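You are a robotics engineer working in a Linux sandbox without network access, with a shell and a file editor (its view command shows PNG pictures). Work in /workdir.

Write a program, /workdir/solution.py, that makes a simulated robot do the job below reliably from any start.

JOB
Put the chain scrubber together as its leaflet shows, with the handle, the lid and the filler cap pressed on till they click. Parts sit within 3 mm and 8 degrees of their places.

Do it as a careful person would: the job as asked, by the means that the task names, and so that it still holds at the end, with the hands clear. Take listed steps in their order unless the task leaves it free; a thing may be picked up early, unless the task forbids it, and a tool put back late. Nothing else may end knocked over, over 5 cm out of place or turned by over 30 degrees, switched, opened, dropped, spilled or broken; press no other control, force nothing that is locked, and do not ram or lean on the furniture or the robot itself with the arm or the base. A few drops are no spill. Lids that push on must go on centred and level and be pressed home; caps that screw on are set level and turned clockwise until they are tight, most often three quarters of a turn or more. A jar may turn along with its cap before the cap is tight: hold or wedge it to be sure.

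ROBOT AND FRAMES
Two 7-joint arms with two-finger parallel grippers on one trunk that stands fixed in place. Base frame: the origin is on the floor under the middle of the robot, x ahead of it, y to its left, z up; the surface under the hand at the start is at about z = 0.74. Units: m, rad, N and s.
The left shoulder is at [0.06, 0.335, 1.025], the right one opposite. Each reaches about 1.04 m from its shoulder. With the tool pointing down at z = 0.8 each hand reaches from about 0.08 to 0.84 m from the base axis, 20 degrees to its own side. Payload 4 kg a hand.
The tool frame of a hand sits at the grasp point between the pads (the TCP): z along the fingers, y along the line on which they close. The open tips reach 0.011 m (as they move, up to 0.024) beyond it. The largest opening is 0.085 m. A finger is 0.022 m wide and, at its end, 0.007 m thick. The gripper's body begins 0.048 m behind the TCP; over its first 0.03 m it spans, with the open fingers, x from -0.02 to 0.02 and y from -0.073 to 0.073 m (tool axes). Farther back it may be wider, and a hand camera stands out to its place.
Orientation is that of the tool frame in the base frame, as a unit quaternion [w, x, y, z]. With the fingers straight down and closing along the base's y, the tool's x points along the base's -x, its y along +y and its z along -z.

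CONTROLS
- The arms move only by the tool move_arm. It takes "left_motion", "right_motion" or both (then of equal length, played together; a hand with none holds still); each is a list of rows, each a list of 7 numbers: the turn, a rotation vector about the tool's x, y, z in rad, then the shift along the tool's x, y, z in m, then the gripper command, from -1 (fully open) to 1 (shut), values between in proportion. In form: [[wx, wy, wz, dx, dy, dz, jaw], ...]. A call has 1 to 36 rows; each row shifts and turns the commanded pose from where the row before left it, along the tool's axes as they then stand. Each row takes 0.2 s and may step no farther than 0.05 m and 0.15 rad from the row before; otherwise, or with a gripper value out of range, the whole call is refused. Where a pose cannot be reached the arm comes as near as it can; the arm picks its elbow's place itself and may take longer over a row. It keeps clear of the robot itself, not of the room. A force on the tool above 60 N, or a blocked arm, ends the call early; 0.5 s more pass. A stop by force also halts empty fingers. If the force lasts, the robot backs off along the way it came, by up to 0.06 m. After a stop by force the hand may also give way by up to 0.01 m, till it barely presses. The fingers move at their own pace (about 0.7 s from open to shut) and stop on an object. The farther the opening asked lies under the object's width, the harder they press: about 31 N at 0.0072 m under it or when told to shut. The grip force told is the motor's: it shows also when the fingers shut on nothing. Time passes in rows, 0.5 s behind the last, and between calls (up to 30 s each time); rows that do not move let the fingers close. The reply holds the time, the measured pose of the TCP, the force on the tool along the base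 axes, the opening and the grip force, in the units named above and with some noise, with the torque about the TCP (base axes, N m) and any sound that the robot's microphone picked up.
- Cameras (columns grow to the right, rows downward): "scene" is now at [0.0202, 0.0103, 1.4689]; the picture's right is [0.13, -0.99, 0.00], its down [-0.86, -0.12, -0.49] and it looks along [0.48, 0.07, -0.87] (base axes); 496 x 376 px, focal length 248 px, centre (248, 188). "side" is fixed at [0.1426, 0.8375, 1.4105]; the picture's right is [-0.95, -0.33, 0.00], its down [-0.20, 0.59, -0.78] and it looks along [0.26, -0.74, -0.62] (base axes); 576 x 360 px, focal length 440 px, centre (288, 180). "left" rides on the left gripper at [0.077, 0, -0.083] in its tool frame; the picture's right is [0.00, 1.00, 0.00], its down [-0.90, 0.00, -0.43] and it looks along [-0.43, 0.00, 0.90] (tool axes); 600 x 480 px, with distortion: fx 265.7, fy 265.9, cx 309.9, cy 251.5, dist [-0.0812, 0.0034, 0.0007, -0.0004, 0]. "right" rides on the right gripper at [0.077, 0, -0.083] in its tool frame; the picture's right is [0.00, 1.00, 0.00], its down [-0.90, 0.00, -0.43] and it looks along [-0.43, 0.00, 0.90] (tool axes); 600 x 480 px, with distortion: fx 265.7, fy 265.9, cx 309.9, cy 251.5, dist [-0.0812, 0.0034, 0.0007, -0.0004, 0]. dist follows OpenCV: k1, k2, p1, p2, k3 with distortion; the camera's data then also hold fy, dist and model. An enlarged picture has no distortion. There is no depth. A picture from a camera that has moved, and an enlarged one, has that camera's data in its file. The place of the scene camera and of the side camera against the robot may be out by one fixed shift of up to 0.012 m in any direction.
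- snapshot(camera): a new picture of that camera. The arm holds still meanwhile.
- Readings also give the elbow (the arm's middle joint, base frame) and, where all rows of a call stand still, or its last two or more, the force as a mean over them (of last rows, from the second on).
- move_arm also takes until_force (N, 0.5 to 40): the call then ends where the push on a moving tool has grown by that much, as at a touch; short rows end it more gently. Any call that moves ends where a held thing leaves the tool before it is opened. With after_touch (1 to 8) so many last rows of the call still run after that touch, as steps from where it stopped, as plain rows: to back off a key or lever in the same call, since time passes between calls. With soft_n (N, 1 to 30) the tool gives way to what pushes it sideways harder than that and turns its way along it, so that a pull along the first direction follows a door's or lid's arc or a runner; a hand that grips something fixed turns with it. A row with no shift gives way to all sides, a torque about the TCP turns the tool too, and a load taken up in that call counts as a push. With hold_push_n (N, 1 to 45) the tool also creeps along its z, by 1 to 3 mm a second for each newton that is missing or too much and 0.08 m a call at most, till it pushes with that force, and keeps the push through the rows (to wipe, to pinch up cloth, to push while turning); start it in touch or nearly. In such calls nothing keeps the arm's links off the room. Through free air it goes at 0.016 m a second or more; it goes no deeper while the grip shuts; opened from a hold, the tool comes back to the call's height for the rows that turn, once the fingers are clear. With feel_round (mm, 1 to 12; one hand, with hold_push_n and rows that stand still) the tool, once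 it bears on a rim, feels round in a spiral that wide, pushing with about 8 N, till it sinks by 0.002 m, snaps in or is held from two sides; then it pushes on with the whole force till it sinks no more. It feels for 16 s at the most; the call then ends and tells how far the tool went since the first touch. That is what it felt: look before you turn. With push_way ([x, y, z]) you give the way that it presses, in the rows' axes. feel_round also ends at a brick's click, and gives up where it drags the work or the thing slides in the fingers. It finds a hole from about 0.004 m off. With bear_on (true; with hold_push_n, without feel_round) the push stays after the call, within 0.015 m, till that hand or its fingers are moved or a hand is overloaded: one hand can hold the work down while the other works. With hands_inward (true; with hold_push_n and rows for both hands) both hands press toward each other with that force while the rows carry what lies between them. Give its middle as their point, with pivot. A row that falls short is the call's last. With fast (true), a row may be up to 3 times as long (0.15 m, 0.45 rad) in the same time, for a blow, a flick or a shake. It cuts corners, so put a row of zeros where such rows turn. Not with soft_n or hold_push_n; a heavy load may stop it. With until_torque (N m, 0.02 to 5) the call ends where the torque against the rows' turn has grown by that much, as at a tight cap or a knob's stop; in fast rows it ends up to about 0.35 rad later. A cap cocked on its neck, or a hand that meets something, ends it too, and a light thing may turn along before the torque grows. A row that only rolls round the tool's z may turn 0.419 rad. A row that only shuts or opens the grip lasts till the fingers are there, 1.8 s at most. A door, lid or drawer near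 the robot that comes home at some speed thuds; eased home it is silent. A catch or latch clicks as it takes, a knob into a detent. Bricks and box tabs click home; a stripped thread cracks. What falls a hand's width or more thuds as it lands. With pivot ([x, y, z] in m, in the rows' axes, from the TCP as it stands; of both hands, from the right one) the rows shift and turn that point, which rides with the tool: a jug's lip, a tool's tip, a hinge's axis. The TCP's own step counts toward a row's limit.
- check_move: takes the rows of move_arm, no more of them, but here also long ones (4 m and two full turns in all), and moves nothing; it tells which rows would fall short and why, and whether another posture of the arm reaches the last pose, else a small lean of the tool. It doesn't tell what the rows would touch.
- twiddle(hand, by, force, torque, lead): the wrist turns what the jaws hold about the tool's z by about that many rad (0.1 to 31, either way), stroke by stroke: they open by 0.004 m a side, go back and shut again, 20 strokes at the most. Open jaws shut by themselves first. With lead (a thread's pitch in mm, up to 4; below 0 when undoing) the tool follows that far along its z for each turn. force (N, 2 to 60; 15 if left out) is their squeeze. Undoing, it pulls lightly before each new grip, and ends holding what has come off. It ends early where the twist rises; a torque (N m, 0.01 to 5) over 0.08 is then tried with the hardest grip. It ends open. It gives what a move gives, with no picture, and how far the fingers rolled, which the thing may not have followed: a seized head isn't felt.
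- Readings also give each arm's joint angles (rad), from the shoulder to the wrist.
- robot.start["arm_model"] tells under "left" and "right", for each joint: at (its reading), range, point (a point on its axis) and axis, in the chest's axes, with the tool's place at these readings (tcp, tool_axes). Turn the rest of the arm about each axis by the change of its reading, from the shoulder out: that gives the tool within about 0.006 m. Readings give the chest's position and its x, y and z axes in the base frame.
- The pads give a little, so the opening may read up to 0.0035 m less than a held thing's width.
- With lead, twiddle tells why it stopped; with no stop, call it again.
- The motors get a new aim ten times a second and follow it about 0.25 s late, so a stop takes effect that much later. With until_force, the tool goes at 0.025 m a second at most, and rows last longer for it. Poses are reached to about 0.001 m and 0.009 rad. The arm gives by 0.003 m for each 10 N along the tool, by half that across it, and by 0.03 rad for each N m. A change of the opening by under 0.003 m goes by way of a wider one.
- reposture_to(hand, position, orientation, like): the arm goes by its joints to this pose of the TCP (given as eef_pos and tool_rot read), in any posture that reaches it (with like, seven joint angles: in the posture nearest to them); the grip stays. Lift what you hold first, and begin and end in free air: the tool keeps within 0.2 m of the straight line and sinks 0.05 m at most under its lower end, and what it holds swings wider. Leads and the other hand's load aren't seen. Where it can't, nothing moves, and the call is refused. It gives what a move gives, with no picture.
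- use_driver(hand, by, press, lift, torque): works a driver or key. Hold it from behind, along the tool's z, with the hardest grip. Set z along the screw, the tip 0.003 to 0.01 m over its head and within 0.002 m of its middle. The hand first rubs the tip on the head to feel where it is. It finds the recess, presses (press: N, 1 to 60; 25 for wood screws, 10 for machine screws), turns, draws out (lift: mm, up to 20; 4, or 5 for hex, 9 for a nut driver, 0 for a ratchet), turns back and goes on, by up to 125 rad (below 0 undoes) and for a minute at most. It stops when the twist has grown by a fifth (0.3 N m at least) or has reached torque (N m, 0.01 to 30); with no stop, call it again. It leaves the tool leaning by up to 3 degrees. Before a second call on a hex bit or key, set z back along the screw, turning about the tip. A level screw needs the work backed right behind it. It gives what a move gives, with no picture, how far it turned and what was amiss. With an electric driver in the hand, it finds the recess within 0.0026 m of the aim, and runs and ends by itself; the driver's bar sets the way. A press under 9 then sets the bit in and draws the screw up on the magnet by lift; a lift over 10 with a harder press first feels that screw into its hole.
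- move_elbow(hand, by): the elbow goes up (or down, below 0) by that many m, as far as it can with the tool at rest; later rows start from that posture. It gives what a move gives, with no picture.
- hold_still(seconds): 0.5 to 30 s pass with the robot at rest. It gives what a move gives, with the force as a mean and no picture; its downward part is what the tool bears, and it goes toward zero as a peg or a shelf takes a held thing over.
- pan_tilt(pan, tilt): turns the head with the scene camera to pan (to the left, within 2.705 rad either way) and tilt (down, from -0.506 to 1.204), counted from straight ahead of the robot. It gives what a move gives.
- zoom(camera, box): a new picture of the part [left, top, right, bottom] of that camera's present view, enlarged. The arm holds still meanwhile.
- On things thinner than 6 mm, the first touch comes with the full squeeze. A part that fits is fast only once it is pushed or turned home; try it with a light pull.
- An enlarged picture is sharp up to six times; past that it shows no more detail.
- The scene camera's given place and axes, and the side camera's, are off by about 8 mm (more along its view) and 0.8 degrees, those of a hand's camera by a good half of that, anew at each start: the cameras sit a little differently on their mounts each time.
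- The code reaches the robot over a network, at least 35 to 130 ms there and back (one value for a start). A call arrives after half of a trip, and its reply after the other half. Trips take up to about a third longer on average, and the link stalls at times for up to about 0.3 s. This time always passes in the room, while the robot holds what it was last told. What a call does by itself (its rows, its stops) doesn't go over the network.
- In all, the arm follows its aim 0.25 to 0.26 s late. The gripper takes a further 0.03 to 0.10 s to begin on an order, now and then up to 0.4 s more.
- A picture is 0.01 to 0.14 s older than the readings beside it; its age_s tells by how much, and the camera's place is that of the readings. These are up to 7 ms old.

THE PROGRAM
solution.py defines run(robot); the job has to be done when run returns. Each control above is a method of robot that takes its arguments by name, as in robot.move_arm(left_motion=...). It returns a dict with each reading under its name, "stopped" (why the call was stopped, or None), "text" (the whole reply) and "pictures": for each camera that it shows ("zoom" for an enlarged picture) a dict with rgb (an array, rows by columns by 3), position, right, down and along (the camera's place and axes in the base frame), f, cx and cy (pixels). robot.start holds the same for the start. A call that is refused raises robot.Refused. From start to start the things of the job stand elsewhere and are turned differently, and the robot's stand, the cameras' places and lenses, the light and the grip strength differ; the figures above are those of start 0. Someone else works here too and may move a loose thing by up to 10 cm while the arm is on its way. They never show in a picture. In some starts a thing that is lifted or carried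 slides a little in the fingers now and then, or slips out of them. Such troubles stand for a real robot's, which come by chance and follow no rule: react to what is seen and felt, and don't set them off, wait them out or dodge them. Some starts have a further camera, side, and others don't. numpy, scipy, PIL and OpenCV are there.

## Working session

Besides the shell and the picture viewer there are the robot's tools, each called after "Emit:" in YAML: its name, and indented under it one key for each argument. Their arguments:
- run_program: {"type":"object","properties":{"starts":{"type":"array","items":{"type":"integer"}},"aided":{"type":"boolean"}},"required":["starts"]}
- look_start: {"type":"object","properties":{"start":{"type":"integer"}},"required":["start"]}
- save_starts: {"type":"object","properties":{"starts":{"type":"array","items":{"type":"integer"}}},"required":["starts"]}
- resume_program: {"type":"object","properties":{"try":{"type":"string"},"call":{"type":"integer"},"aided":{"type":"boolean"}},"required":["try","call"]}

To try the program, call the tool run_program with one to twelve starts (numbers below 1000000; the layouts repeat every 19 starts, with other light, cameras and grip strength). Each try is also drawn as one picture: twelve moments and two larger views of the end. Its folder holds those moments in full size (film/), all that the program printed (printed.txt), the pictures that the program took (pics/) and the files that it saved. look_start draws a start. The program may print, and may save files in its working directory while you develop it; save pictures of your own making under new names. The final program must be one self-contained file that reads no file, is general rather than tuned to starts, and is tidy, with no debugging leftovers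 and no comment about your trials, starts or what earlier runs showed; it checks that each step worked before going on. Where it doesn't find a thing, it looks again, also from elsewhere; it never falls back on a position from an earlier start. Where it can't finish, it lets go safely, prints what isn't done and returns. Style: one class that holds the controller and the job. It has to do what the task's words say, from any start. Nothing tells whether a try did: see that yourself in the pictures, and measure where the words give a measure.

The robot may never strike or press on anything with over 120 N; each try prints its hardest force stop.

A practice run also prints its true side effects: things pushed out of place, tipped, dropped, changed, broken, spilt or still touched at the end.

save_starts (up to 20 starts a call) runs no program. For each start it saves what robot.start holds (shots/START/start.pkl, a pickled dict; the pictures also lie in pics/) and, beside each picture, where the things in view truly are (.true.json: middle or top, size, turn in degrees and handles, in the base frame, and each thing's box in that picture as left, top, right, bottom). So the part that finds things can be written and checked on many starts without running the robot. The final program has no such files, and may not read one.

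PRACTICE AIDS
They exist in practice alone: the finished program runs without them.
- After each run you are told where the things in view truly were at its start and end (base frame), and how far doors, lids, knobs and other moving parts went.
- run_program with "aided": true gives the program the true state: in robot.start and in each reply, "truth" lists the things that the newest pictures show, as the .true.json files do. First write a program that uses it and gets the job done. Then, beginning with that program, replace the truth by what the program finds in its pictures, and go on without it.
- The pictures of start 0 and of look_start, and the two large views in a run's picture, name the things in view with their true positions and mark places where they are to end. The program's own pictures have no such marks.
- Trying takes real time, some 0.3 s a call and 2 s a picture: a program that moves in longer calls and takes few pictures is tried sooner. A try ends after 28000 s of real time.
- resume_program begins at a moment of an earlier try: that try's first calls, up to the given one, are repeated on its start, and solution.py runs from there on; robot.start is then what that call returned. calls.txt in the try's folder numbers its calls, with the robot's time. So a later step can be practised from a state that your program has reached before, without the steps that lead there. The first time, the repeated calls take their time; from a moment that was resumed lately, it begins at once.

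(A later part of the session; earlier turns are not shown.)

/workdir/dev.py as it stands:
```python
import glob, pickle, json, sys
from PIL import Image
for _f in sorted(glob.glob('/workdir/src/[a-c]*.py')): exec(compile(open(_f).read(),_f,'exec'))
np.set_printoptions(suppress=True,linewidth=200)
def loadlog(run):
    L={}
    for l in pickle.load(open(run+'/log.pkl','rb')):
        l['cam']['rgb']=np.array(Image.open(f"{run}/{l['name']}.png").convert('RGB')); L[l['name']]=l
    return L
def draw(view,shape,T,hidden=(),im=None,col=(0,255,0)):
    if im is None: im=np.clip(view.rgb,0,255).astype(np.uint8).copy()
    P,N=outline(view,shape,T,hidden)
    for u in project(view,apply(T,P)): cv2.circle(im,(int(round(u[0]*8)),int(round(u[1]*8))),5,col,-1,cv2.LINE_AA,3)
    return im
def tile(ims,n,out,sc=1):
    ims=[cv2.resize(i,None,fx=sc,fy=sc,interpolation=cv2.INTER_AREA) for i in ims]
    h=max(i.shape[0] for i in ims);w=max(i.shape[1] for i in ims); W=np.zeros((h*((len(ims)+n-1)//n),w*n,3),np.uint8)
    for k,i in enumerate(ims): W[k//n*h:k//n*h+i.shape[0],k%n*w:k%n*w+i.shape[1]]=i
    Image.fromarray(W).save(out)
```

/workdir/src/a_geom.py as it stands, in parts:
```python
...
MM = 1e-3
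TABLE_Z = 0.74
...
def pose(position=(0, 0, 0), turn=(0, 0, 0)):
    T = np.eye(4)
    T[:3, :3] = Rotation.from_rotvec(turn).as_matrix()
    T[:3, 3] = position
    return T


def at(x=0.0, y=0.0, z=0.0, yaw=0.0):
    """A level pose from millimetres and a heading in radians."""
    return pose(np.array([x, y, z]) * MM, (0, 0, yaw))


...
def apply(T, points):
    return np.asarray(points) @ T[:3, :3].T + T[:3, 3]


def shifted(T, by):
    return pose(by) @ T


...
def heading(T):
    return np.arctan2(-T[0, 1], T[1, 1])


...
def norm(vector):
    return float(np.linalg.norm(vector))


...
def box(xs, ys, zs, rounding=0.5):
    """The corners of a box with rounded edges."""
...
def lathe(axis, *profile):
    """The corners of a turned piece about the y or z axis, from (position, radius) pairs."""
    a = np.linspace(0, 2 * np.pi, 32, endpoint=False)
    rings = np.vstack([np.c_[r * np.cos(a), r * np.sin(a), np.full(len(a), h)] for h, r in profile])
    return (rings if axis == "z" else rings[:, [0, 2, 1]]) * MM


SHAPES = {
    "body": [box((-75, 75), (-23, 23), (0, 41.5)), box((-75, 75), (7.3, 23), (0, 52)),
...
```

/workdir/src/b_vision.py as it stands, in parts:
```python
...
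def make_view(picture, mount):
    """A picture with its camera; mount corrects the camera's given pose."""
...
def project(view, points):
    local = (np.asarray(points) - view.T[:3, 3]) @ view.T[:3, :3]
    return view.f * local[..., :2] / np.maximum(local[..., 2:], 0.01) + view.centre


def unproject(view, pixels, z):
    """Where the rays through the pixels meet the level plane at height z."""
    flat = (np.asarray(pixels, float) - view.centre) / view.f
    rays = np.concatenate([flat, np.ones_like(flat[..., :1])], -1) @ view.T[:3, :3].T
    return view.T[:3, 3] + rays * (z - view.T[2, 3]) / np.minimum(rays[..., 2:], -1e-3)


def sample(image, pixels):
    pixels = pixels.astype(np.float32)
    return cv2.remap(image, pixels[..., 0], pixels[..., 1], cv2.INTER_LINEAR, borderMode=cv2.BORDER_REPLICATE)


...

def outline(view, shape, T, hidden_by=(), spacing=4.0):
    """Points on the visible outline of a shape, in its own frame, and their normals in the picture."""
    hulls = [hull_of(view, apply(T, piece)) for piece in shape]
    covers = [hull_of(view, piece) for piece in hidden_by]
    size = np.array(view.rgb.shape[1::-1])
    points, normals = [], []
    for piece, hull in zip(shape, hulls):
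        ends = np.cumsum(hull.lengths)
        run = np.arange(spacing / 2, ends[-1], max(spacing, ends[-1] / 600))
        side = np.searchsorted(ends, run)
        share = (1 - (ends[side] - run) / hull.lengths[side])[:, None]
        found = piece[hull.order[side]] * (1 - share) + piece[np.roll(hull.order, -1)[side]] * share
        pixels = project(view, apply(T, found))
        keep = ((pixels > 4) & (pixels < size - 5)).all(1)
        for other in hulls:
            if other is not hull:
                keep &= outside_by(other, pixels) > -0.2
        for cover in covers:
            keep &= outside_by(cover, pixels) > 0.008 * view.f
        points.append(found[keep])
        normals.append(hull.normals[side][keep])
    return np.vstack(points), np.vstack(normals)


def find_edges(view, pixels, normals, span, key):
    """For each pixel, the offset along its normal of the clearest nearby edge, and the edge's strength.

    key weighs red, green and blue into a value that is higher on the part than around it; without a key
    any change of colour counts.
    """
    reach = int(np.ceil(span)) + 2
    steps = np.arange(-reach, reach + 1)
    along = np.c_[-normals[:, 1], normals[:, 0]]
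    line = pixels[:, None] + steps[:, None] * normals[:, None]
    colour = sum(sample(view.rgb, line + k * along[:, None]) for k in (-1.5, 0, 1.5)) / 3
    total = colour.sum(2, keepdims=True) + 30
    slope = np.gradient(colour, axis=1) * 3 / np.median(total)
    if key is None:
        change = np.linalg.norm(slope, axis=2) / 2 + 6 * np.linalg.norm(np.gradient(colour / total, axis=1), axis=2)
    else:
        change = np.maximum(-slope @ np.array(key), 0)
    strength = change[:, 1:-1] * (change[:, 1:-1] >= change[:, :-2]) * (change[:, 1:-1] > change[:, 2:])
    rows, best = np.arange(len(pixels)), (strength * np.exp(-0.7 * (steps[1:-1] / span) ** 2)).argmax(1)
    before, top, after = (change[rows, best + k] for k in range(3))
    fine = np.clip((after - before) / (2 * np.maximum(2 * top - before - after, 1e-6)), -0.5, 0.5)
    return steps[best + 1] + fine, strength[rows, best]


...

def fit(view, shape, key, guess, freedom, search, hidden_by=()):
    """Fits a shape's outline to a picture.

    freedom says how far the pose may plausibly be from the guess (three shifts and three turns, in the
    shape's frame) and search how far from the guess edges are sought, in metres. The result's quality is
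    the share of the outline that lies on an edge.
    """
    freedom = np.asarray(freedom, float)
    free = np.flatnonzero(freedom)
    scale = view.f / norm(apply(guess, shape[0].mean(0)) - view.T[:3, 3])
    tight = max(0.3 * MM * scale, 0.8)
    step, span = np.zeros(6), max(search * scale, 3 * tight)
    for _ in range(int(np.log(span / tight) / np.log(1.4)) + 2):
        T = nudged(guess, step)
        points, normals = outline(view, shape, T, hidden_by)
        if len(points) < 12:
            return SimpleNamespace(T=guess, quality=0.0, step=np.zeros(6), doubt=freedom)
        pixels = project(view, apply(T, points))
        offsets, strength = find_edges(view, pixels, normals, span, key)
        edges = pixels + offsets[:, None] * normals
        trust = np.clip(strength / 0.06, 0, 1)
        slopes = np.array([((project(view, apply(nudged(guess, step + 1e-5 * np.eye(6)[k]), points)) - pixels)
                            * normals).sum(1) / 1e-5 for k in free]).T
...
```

View /workdir/v/a.png

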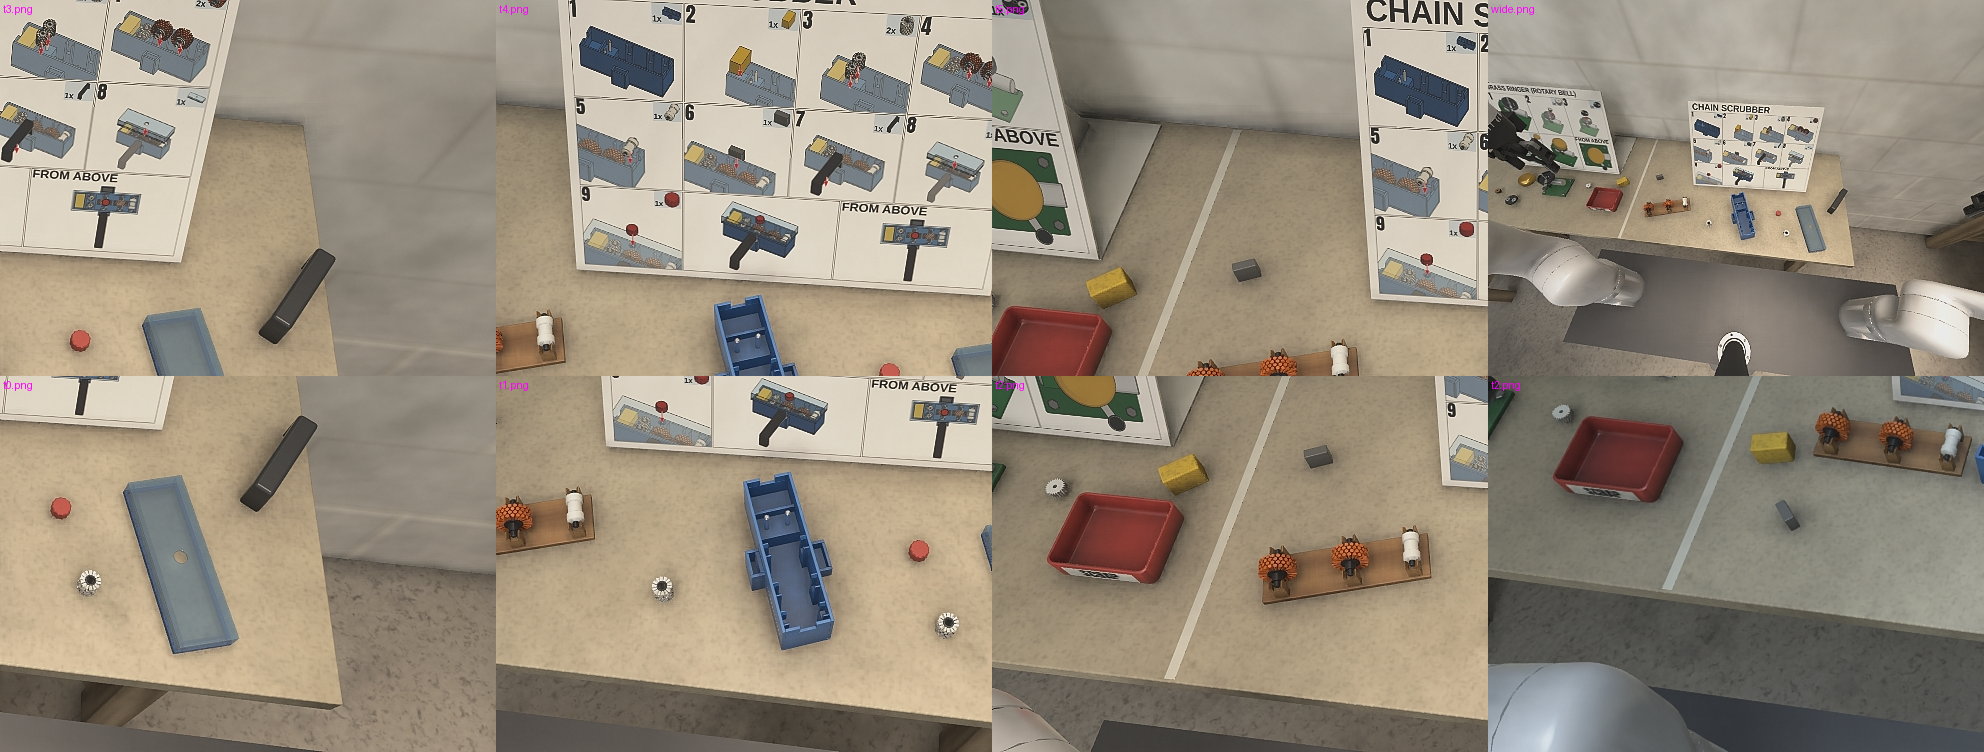

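```bash
cd /workdir; python3 - <<'E'
s=open('src/a_geom.py').read()
a=s.index('SHAPES = {')
s=s[:a]+'''# Weights on red, green and blue that are high on a piece and lower around it.
BLUE, YELLOW, RED = (-1, 0, 1), (0.5, 0.5, -1), (1, -1, 0)
DARK, WHITE, ANY = (-0.45, -0.35, -0.2), (0, 0.3, 0.7), (0, 0, 0)


def kind(pieces, tone, levels, tint, rests=(np.eye(4),), period=np.pi, marks=None):
    """How a thing looks.

    pieces are (corners, colour key) pairs, and marks those of them that are traced in pictures. Its blob
    is sought where tone exceeds one of the levels; tint bounds its blueness and redness against the table.
    rests are the ways it can lie on the table, and period the turn after which it looks the same.
    """
    marks = marks or pieces
    return SimpleNamespace(solid=[p for p, _ in pieces], shape=[p for p, _ in marks],
                           keys=np.array([k for _, k in marks], float), tone=np.array(tone, np.float32),
                           levels=levels, tint=np.array(tint), rests=rests, period=period)


KINDS = {
    "body": kind([(box((-75, 75), (-23, 23), (0, 41.5)), BLUE), (box((-75, 75), (7.3, 23), (0, 52)), BLUE),
                  (box((-75, 75), (-23, -7.3), (0, 52)), BLUE), (box((-15.6, 15.6), (20, 41.1), (0, 15)), BLUE),
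                  (box((-13.4, 13.4), (-36, -20), (0, 34)), BLUE)],
                 BLUE, (0.55, 0.8), ((0.8, 3), (-1.2, -0.2)), period=2 * np.pi),
    "lid": kind([(box((-78.5, 78.5), (-26.5, 26.5), (0, 23)), BLUE)],
                BLUE, (0.25, 0.4), ((0.35, 0.9), (-0.5, -0.05))),
    "tray": kind([(box((-50, 50), (-40, 40), (0, 28), 5), RED)], RED, (0.3,), ((-1.5, -0.1), (0.35, 2))),
    "stand": kind([(box((-77, 77), (-24, 24), (0, 4)), RED)], RED, (0.1, 0.15), ((-0.9, 0), (0.1, 0.5))),
    "pad": kind([(box((-10.5, 10.5), (-18.5, 18.5), (0, 28), 2), YELLOW)],
                (-0.5, 1.5, -1), (0.25, 0.45), ((-2, -0.35), (-0.1, 0.28))),
    "wheel": kind([(lathe("y", (-7, 16.8), (7, 16.8)), RED), (lathe("y", (-14.7, 5), (14.7, 5)), DARK),
                   (lathe("y", (-19.5, 2.8), (19.5, 2.8)), DARK)],
                  RED, (0.33, 0.42, 0.5), ((-1.8, -0.45), (0.35, 1.1)), rests=(at(z=25),)),
    "roller": kind([(lathe("y", (-14.7, 6), (-13, 8), (-5.8, 8), (-4.8, 6.5)), WHITE),
                    (lathe("y", (14.7, 6), (13, 8), (5.8, 8), (4.8, 6.5)), WHITE),
                    (lathe("y", (-6, 6.5), (6, 6.5)), WHITE), (lathe("y", (-19.5, 2.8), (19.5, 2.8)), DARK)],
                   (-0.5, 0, 1.5), (0.1, 0.3, 0.5), ((0.05, 0.55), (-0.25, 0.08)), rests=(at(z=25),)),
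    "handle": kind([(box((-9, 9), (-47.7, 47.7), (24, 41), 4), DARK), (box((-9, 9), (-47.7, -34.3), (0, 30), 3), DARK),
                    (box((-10, 10), (44, 49), (0, 24.5), 1), DARK)],
                   DARK, (0.3, 0.45, 0.6, 0.75), ((0.05, 0.6), (-0.25, 0.08)), period=2 * np.pi),
    "magnet": kind([(box((-12, 12), (-5, 5), (0, 22), 1), (-1.6, -0.4, 1.2))],
                   (-1.3, -0.3, 0.9), (0.25, 0.35, 0.5, 0.65), ((0.12, 0.6), (-0.25, 0.05))),
    "cap": kind([(lathe("z", (7, 8.6), (16.2, 8.6), (17, 7.8)), RED), (lathe("z", (0, 4.6), (1.5, 5.7), (7, 5.7)), RED)],
                RED, (0.2, 0.4), ((-1.0, 0.1), (0.25, 1.6)), period=0),
    "brush": kind([(lathe("z", (0, 9), (20, 9)), ANY)], DARK, (0.15, 0.4, 0.65), ((-0.1, 0.7), (-0.3, 0.1)), period=0,
                  marks=[(lathe("z", (19.7, 4.8), (20, 4.8)), DARK)]),
}
LEAFLET = np.array([(x, y, z) for x, z in ((0, 0), (186, 265), (193, 265), (193, 0)) for y in (-210, 210)]) * MM
'''
open('src/a_geom.py','w').write(s)

s=open('src/b_vision.py').read()
s=s.replace('''def outline(view, shape, T, hidden_by=(), spacing=4.0):
    """Points on the visible outline of a shape, in its own frame, and their normals in the picture."""''','''def outline(view, shape, T, hidden_by=()):
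    """Points on the visible outline of a shape in its own frame, their normals in the picture and their pieces."""''')
s=s.replace('''    points, normals = [], []
    for piece, hull in zip(shape, hulls):
        ends = np.cumsum(hull.lengths)
        run = np.arange(spacing / 2, ends[-1], max(spacing, ends[-1] / 600))''','''    spacing = max(hull.lengths.sum() for hull in hulls) / 250 + 0.5
    points, normals, owners = [], [], []
    for index, (piece, hull) in enumerate(zip(shape, hulls)):
        ends = np.cumsum(hull.lengths)
        run = np.arange(spacing / 2, ends[-1], spacing)''')
s=s.replace('''        points.append(found[keep])
        normals.append(hull.normals[side][keep])
    return np.vstack(points), np.vstack(normals)''','''        # An upright face seen edge-on mirrors the table, so its lower edge does not show.
        normal = hull.normals[side]
        plane = np.c_[normal, -((pixels - view.centre) * normal).sum(1) / view.f]
        edge_on = abs(plane @ view.T[2, :3]) < 0.15 * np.linalg.norm(plane, axis=1)
        keep &= ~(edge_on & ((found - piece.mean(0)) @ T[2, :3] < -8 * MM))
        points.append(found[keep])
        normals.append(normal[keep])
        owners += [index] * keep.sum()
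    return np.vstack(points), np.vstack(normals), np.array(owners, int)''')
s=s.replace('def find_edges(view, pixels, normals, span, key):','def find_edges(view, pixels, normals, span, keys):')
s=s.replace('''    key weighs red, green and blue into a value that is higher on the part than around it; without a key
    any change of colour counts.''','''    An edge is where the pixel's colour key falls off; with the key ANY, every change of colour counts.''')
s=s.replace('''    if key is None:
        change = np.linalg.norm(slope, axis=2) / 2 + 6 * np.linalg.norm(np.gradient(colour / total, axis=1), axis=2)
    else:
        change = np.maximum(-slope @ np.array(key), 0)
''','''    unkeyed = np.linalg.norm(slope, axis=2) / 2 + 6 * np.linalg.norm(np.gradient(colour / total, axis=1), axis=2)
    change = np.where(keys.any(1)[:, None], np.maximum(-(slope * keys[:, None]).sum(2), 0), unkeyed)
''')
s=s.replace('def fit(view, shape, key, guess, freedom, search, hidden_by=()):\n    """Fits a shape\'s','def fit(view, thing, guess, freedom, search, hidden_by=()):\n    """Fits a thing\'s').replace("    shape's frame) and","    thing's frame) and")
s=s.replace("apply(guess, shape[0].mean(0))","apply(guess, thing.shape[0].mean(0))").replace("points, normals = outline(view, shape, T, hidden_by)","points, normals, owners = outline(view, thing.shape, T, hidden_by)").replace("span, key)\n        edges","span, thing.keys[owners])\n        edges")
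open('src/b_vision.py','w').write(s)
E
cat > src/c_detect.py <<'E'


# ---------------------------------------------------------------- finding things in pictures

def mosaic(views):
    """One large picture from enlarged pictures that were taken from the same place."""
    f = min(view.f for view in views)
    low = np.min([-view.centre * f / view.f for view in views], axis=0)
    high = np.max([(view.rgb.shape[1::-1] - view.centre) * f / view.f for view in views], axis=0)
    size = tuple(int(n) for n in high - low)
    total = np.zeros((size[1], size[0], 4), np.float32)
    for view in views:
        ramps = [np.minimum(np.arange(n), np.arange(n)[::-1]).astype(np.float32) for n in view.rgb.shape[:2]]
        weight = np.outer(*ramps)[..., None]
        warp = np.c_[np.eye(2) * f / view.f, -low - view.centre * f / view.f]
        total += cv2.warpAffine(np.dstack([view.rgb * weight, weight]), warp, size)
    return SimpleNamespace(rgb=total[..., :3] / (total[..., 3:] + 1e-6), T=views[0].T, f=f, centre=-low)


def log_colour(rgb):
    return np.log(rgb + np.float32(8))


def table_colour(view, points):
    """The table's colour, from points of which most lie on it."""
    pixels = project(view, points)
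    pixels = pixels[((pixels > 0) & (pixels < view.rgb.shape[1::-1])).all(1)]
    colours = log_colour(sample(view.rgb, pixels[None])[0])
    warmth = colours[:, 0] - colours[:, 2]
    low, high = np.percentile(warmth, (45, 80))
    return np.median(colours[(warmth >= low) & (warmth <= high)], axis=0)


def silhouette(view, pieces, size, origin=(0, 0), shrink=1):
    mask = np.zeros(size, np.uint8)
    for piece in pieces:
        corners = cv2.convexHull(((project(view, piece) - origin) / shrink * 16).astype(np.int32))
        cv2.fillConvexPoly(mask, corners, 1, shift=4)
    return mask > 0


def resting(thing, rest):
    """The thing in one of its ways of lying, with its frame level on the table."""
    return SimpleNamespace(**{**vars(thing), "shape": [apply(rest, piece) for piece in thing.shape]})


def blobs(view, thing, colours, usable):
    """Patches of a thing's colour and of about its size, each with the place on the table that it suggests."""
    middle = np.vstack(thing.shape).mean(0)
    extent = np.sort(np.ptp(np.vstack(thing.shape), axis=0))
    likeness = colours @ thing.tone
    for level in thing.levels:
        mask = ((likeness > level) & usable).astype(np.uint8)
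        grain = np.ones((2 * int(view.f / 800) + 3,) * 2, np.uint8)
        mask = cv2.morphologyEx(cv2.morphologyEx(mask, cv2.MORPH_CLOSE, grain), cv2.MORPH_OPEN, grain)
        count, labels, stats, centres = cv2.connectedComponentsWithStats(mask)
        places = unproject(view, np.nan_to_num(centres), TABLE_Z + middle[2])
        areas = stats[:, 4] * ((places - view.T[:3, 3]) @ view.T[:3, 2] / view.f) ** 2
        for label in range(1, count):
            if max(0.4 * extent[0], 0.15 * extent[1]) * extent[2] < areas[label] < 2.2 * extent[1] * extent[2]:
                corner, size = stats[label, :2], stats[label, 2:4]
                origin, shrink = np.maximum(corner - size.max() // 2, 0), size.max() // 70 + 1
                end = corner + size + size.max() // 2
                window = np.s_[origin[1]:end[1]:shrink, origin[0]:end[0]:shrink]
                yield SimpleNamespace(mask=labels[window] == label, usable=usable[window], colours=colours[window],
                                      origin=origin, shrink=shrink, place=places[label])


def match_blob(view, thing, blob, hidden_by):
    """The pose in which a thing best explains a blob, and how well it does."""
    def drawn(T):
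        pieces = [apply(T, piece) for piece in thing.shape]
        return silhouette(view, pieces, blob.mask.shape, blob.origin, blob.shrink) & blob.usable

    def overlap(T):
        mask = drawn(T)
        return (mask & blob.mask).sum() / max((mask | blob.mask).sum(), 1)

    guesses = []
    for yaw in np.arange(0, max(thing.period, 0.1) - 0.01, np.pi / 18):
        T = pose((*blob.place[:2], TABLE_Z), (0, 0, yaw))
        covered = np.argwhere(drawn(T))
        if len(covered):
            centre = covered.mean(0)[::-1] * blob.shrink + blob.origin
            T = shifted(T, blob.place - unproject(view, centre, blob.place[2]))
        guesses.append(T)
    overlaps = np.array([overlap(T) for T in guesses])
    peaks = (overlaps >= np.roll(overlaps, 1)) & (overlaps >= np.roll(overlaps, -1))
    best = SimpleNamespace(score=0.0)
    search = 2 * MM + 0.04 * np.ptp(np.vstack(thing.shape), axis=0).max()
    for index in [k for k in np.argsort(-overlaps) if peaks[k] and overlaps[k] > max(0.4, 0.8 * overlaps.max())][:4]:
        found = fit(view, thing, guesses[index], (0.01, 0.01, 0, 0, 0, 0.3 if thing.period else 0), search, hidden_by)
        found.score = overlap(found.T) * (0.3 + 0.7 * found.quality)
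        best = max(best, found, key=lambda item: item.score)
    return best


def has_bristles(view, colours, T):
    """Whether a ring of white bristles surrounds the dark hub of an upright side brush."""
    ring = sample(colours, project(view, apply(T, lathe("z", (19.5, 7))))[None])[0]
    hub = sample(colours, project(view, apply(T, lathe("z", (20, 2.5))))[None])[0]
    quarters = np.median(ring.reshape(4, -1, 3), axis=1)
    return (quarters[:, 2].min() > np.median(hub[:, 2]) + 0.5 and np.ptp(quarters[:, 2]) < 0.5
            and (quarters[:, 2] - quarters[:, 0]).min() > 0.08)


def find(view, name, table, hidden_by=()):
    """All sightings of a kind of thing on the table, the best first."""
    colours = log_colour(view.rgb) - table
    usable = ~silhouette(view, hidden_by, view.rgb.shape[:2]) & (view.rgb.max(2) > 0)
    sightings = []
    for rest in KINDS[name].rests:
        thing = resting(KINDS[name], rest)
        for blob in blobs(view, thing, colours, usable):
            if not blob.mask.any():
                continue
            red, green, blue = np.median(blob.colours[blob.mask], axis=0)
            tint = np.array([blue - red, red - green])
            if (tint < thing.tint[:, 0]).any() or (tint > thing.tint[:, 1]).any():
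                continue
            found = match_blob(view, thing, blob, hidden_by)
            if found.score > 0.35 and (name != "brush" or has_bristles(view, colours, found.T)):
                sightings.append(SimpleNamespace(name=name, T=found.T @ rest, score=found.score, tint=tint))
    distinct = []
    for seen in sorted(sightings, key=lambda item: -item.score):
        if all(norm(seen.T[:2, 3] - other.T[:2, 3]) > 15 * MM for other in distinct):
            distinct.append(seen)
    return distinct


def find_leaflets(view, table):
    """The poses of the leaning boards: white feet that bite into the table's colour."""
    colours = log_colour(view.rgb) - table
    foreign = np.clip((colours[..., 2] - colours[..., 0]) / 0.1 - 0.8, 0, 1)
    foot, ends = np.linspace(-203, 203, 30), (-1, 1)
    groups = [([(4, y, 6) for y in foot], 1.0), ([(-6, y, 0) for y in foot], -1.0),
              ([(0.7 * z, 205 * end, z) for z in (6, 15, 25, 35) for end in ends], 0.6),
              ([(x, (216 + x) * end, 0) for x in (4, 8, 14, 20) for end in ends], -0.6)]
    points = np.vstack([group for group, _ in groups]) * MM
    weights = np.concatenate([np.full(len(group), weight / len(group)) for group, weight in groups])
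    places = np.array(list(itertools.product(np.arange(0.3, 0.75, 0.003), np.arange(-0.45, 1.0, 0.004), [TABLE_Z])))
    yaws = np.radians(np.arange(-9, 9.1, 1.5))
    scores = np.array([np.concatenate([sample(foreign, project(view, part[:, None] + apply(at(yaw=yaw), points))) @ weights
                                       for part in np.array_split(places, 8)]) for yaw in yaws])
    boards = []
    while scores.max() > 1.05:
        turn, place = np.unravel_index(scores.argmax(), scores.shape)
        boards.append(pose(places[place], (0, 0, yaws[turn])))
        print("board", scores.max())
        scores[:, abs(places[:, 1] - places[place, 1]) < 0.42] = 0
    return boards
E
python3 - <<'E'
s=open('/workdir/dev.py').read()
s=s.replace("P,N=outline","P,N,_=outline")
s+='''
NAMES={'scrubber body':'body','scrubber lid':'lid','scrap tray':'tray','brush stand':'stand','wiper pad':'pad','brush wheel':'wheel','guide roller':'roller','scrubber handle':'handle','swarf magnet':'magnet','filler cap':'cap','side brush':'brush','leaflet':'leaflet'}
def report(name,S,truth):
    ts=[t for t in truth if NAMES.get(t['name'])==name]; o=[]
    for s in S:
        if not ts: o.append(f'?{s.score:.2f}'); continue
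        t=min(ts,key=lambda t:norm(s.T[:2,3]-t['centre'][:2])); d=(s.T[:2,3]-t['centre'][:2])*1e3; per=np.degrees(KINDS[name].period)
        dy=(np.degrees(heading(s.T))-t['yaw']+per/2)%per-per/2 if per else 0
        o.append(f"{'FALSE' if norm(d)>30 else ''}[{s.score:.2f} {d[0]:.0f},{d[1]:.0f},{dy:.0f}d]")
    return name+' '+' '.join(o)+(' MISSING' if len(S)<len(ts) else '')
'''
open('/workdir/dev.py','w').write(s)
E
cat > t5.py <<'E'
from dev import *
import time
ims=[]
for run in sorted(glob.glob('runs/008_*')):
    L=loadlog(run); t=time.time(); truth=L['wide']['truth']
    v=mosaic([make_view(L[f't{i}']['cam'],np.eye(4)) for i in range(6)]); w=make_view(L['wide']['cam'],np.eye(4))
    pts=np.array(list(itertools.product(np.arange(0.3,0.5,0.01),np.arange(-0.25,0.45,0.01),[TABLE_Z])))
    tab=table_colour(v,pts); B=find_leaflets(w,table_colour(w,pts))
    print(run,[(apply(b,[0.0965,0,0])[:2].round(3),round(np.degrees(heading(b)))-90) for b in B],[(t['centre'][:2],t['yaw']) for t in truth if t['name']=='leaflet'],round(time.time()-t,1))
    hid=[apply(b,LEAFLET) for b in B]; im=None
    for b in B: im=draw(w,[LEAFLET],b,im=im)
    ims.append(im[40:260])
    print('   ','; '.join(report(n,find(v,n,tab,hid),truth) for n in KINDS),round(time.time()-t,1))
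tile(ims,3,'v/a.png')
E
python3 t5.py
```

```text
board 1.2574036349387216
runs/008_start1 [(array([0.636, 0.095]), -87)] [] 2.6
    body  MISSING; lid [0.95 -11,-2,0d] FALSE[0.64 -198,165,27d]; tray [0.64 -10,14,0d]; stand ?0.53; pad [0.91 -13,9,1d]; wheel [0.60 -12,4,-0d] [0.57 -11,6,-0d]; roller [0.55 -11,3,1d]; handle [0.74 -12,-5,179d] FALSE[0.57 -293,625,-72d] FALSE[0.38 -292,399,-72d] FALSE[0.37 -293,443,108d]; magnet FALSE[0.51 301,602,23d] FALSE[0.42 -73,169,50d]; cap [0.92 -13,5,0d]; brush [0.81 -14,5,0d] [0.65 -14,3,0d] 4.0
runs/008_start13 [] [([0.594, 0.77], -90.0)] 2.3Traceback (most recent call last):
  File "/workdir/t5.py", line 12, in <module>
    ims.append(im[40:260])
               ~~^^^^^^^^
TypeError: 'NoneType' object is not subscriptable
```

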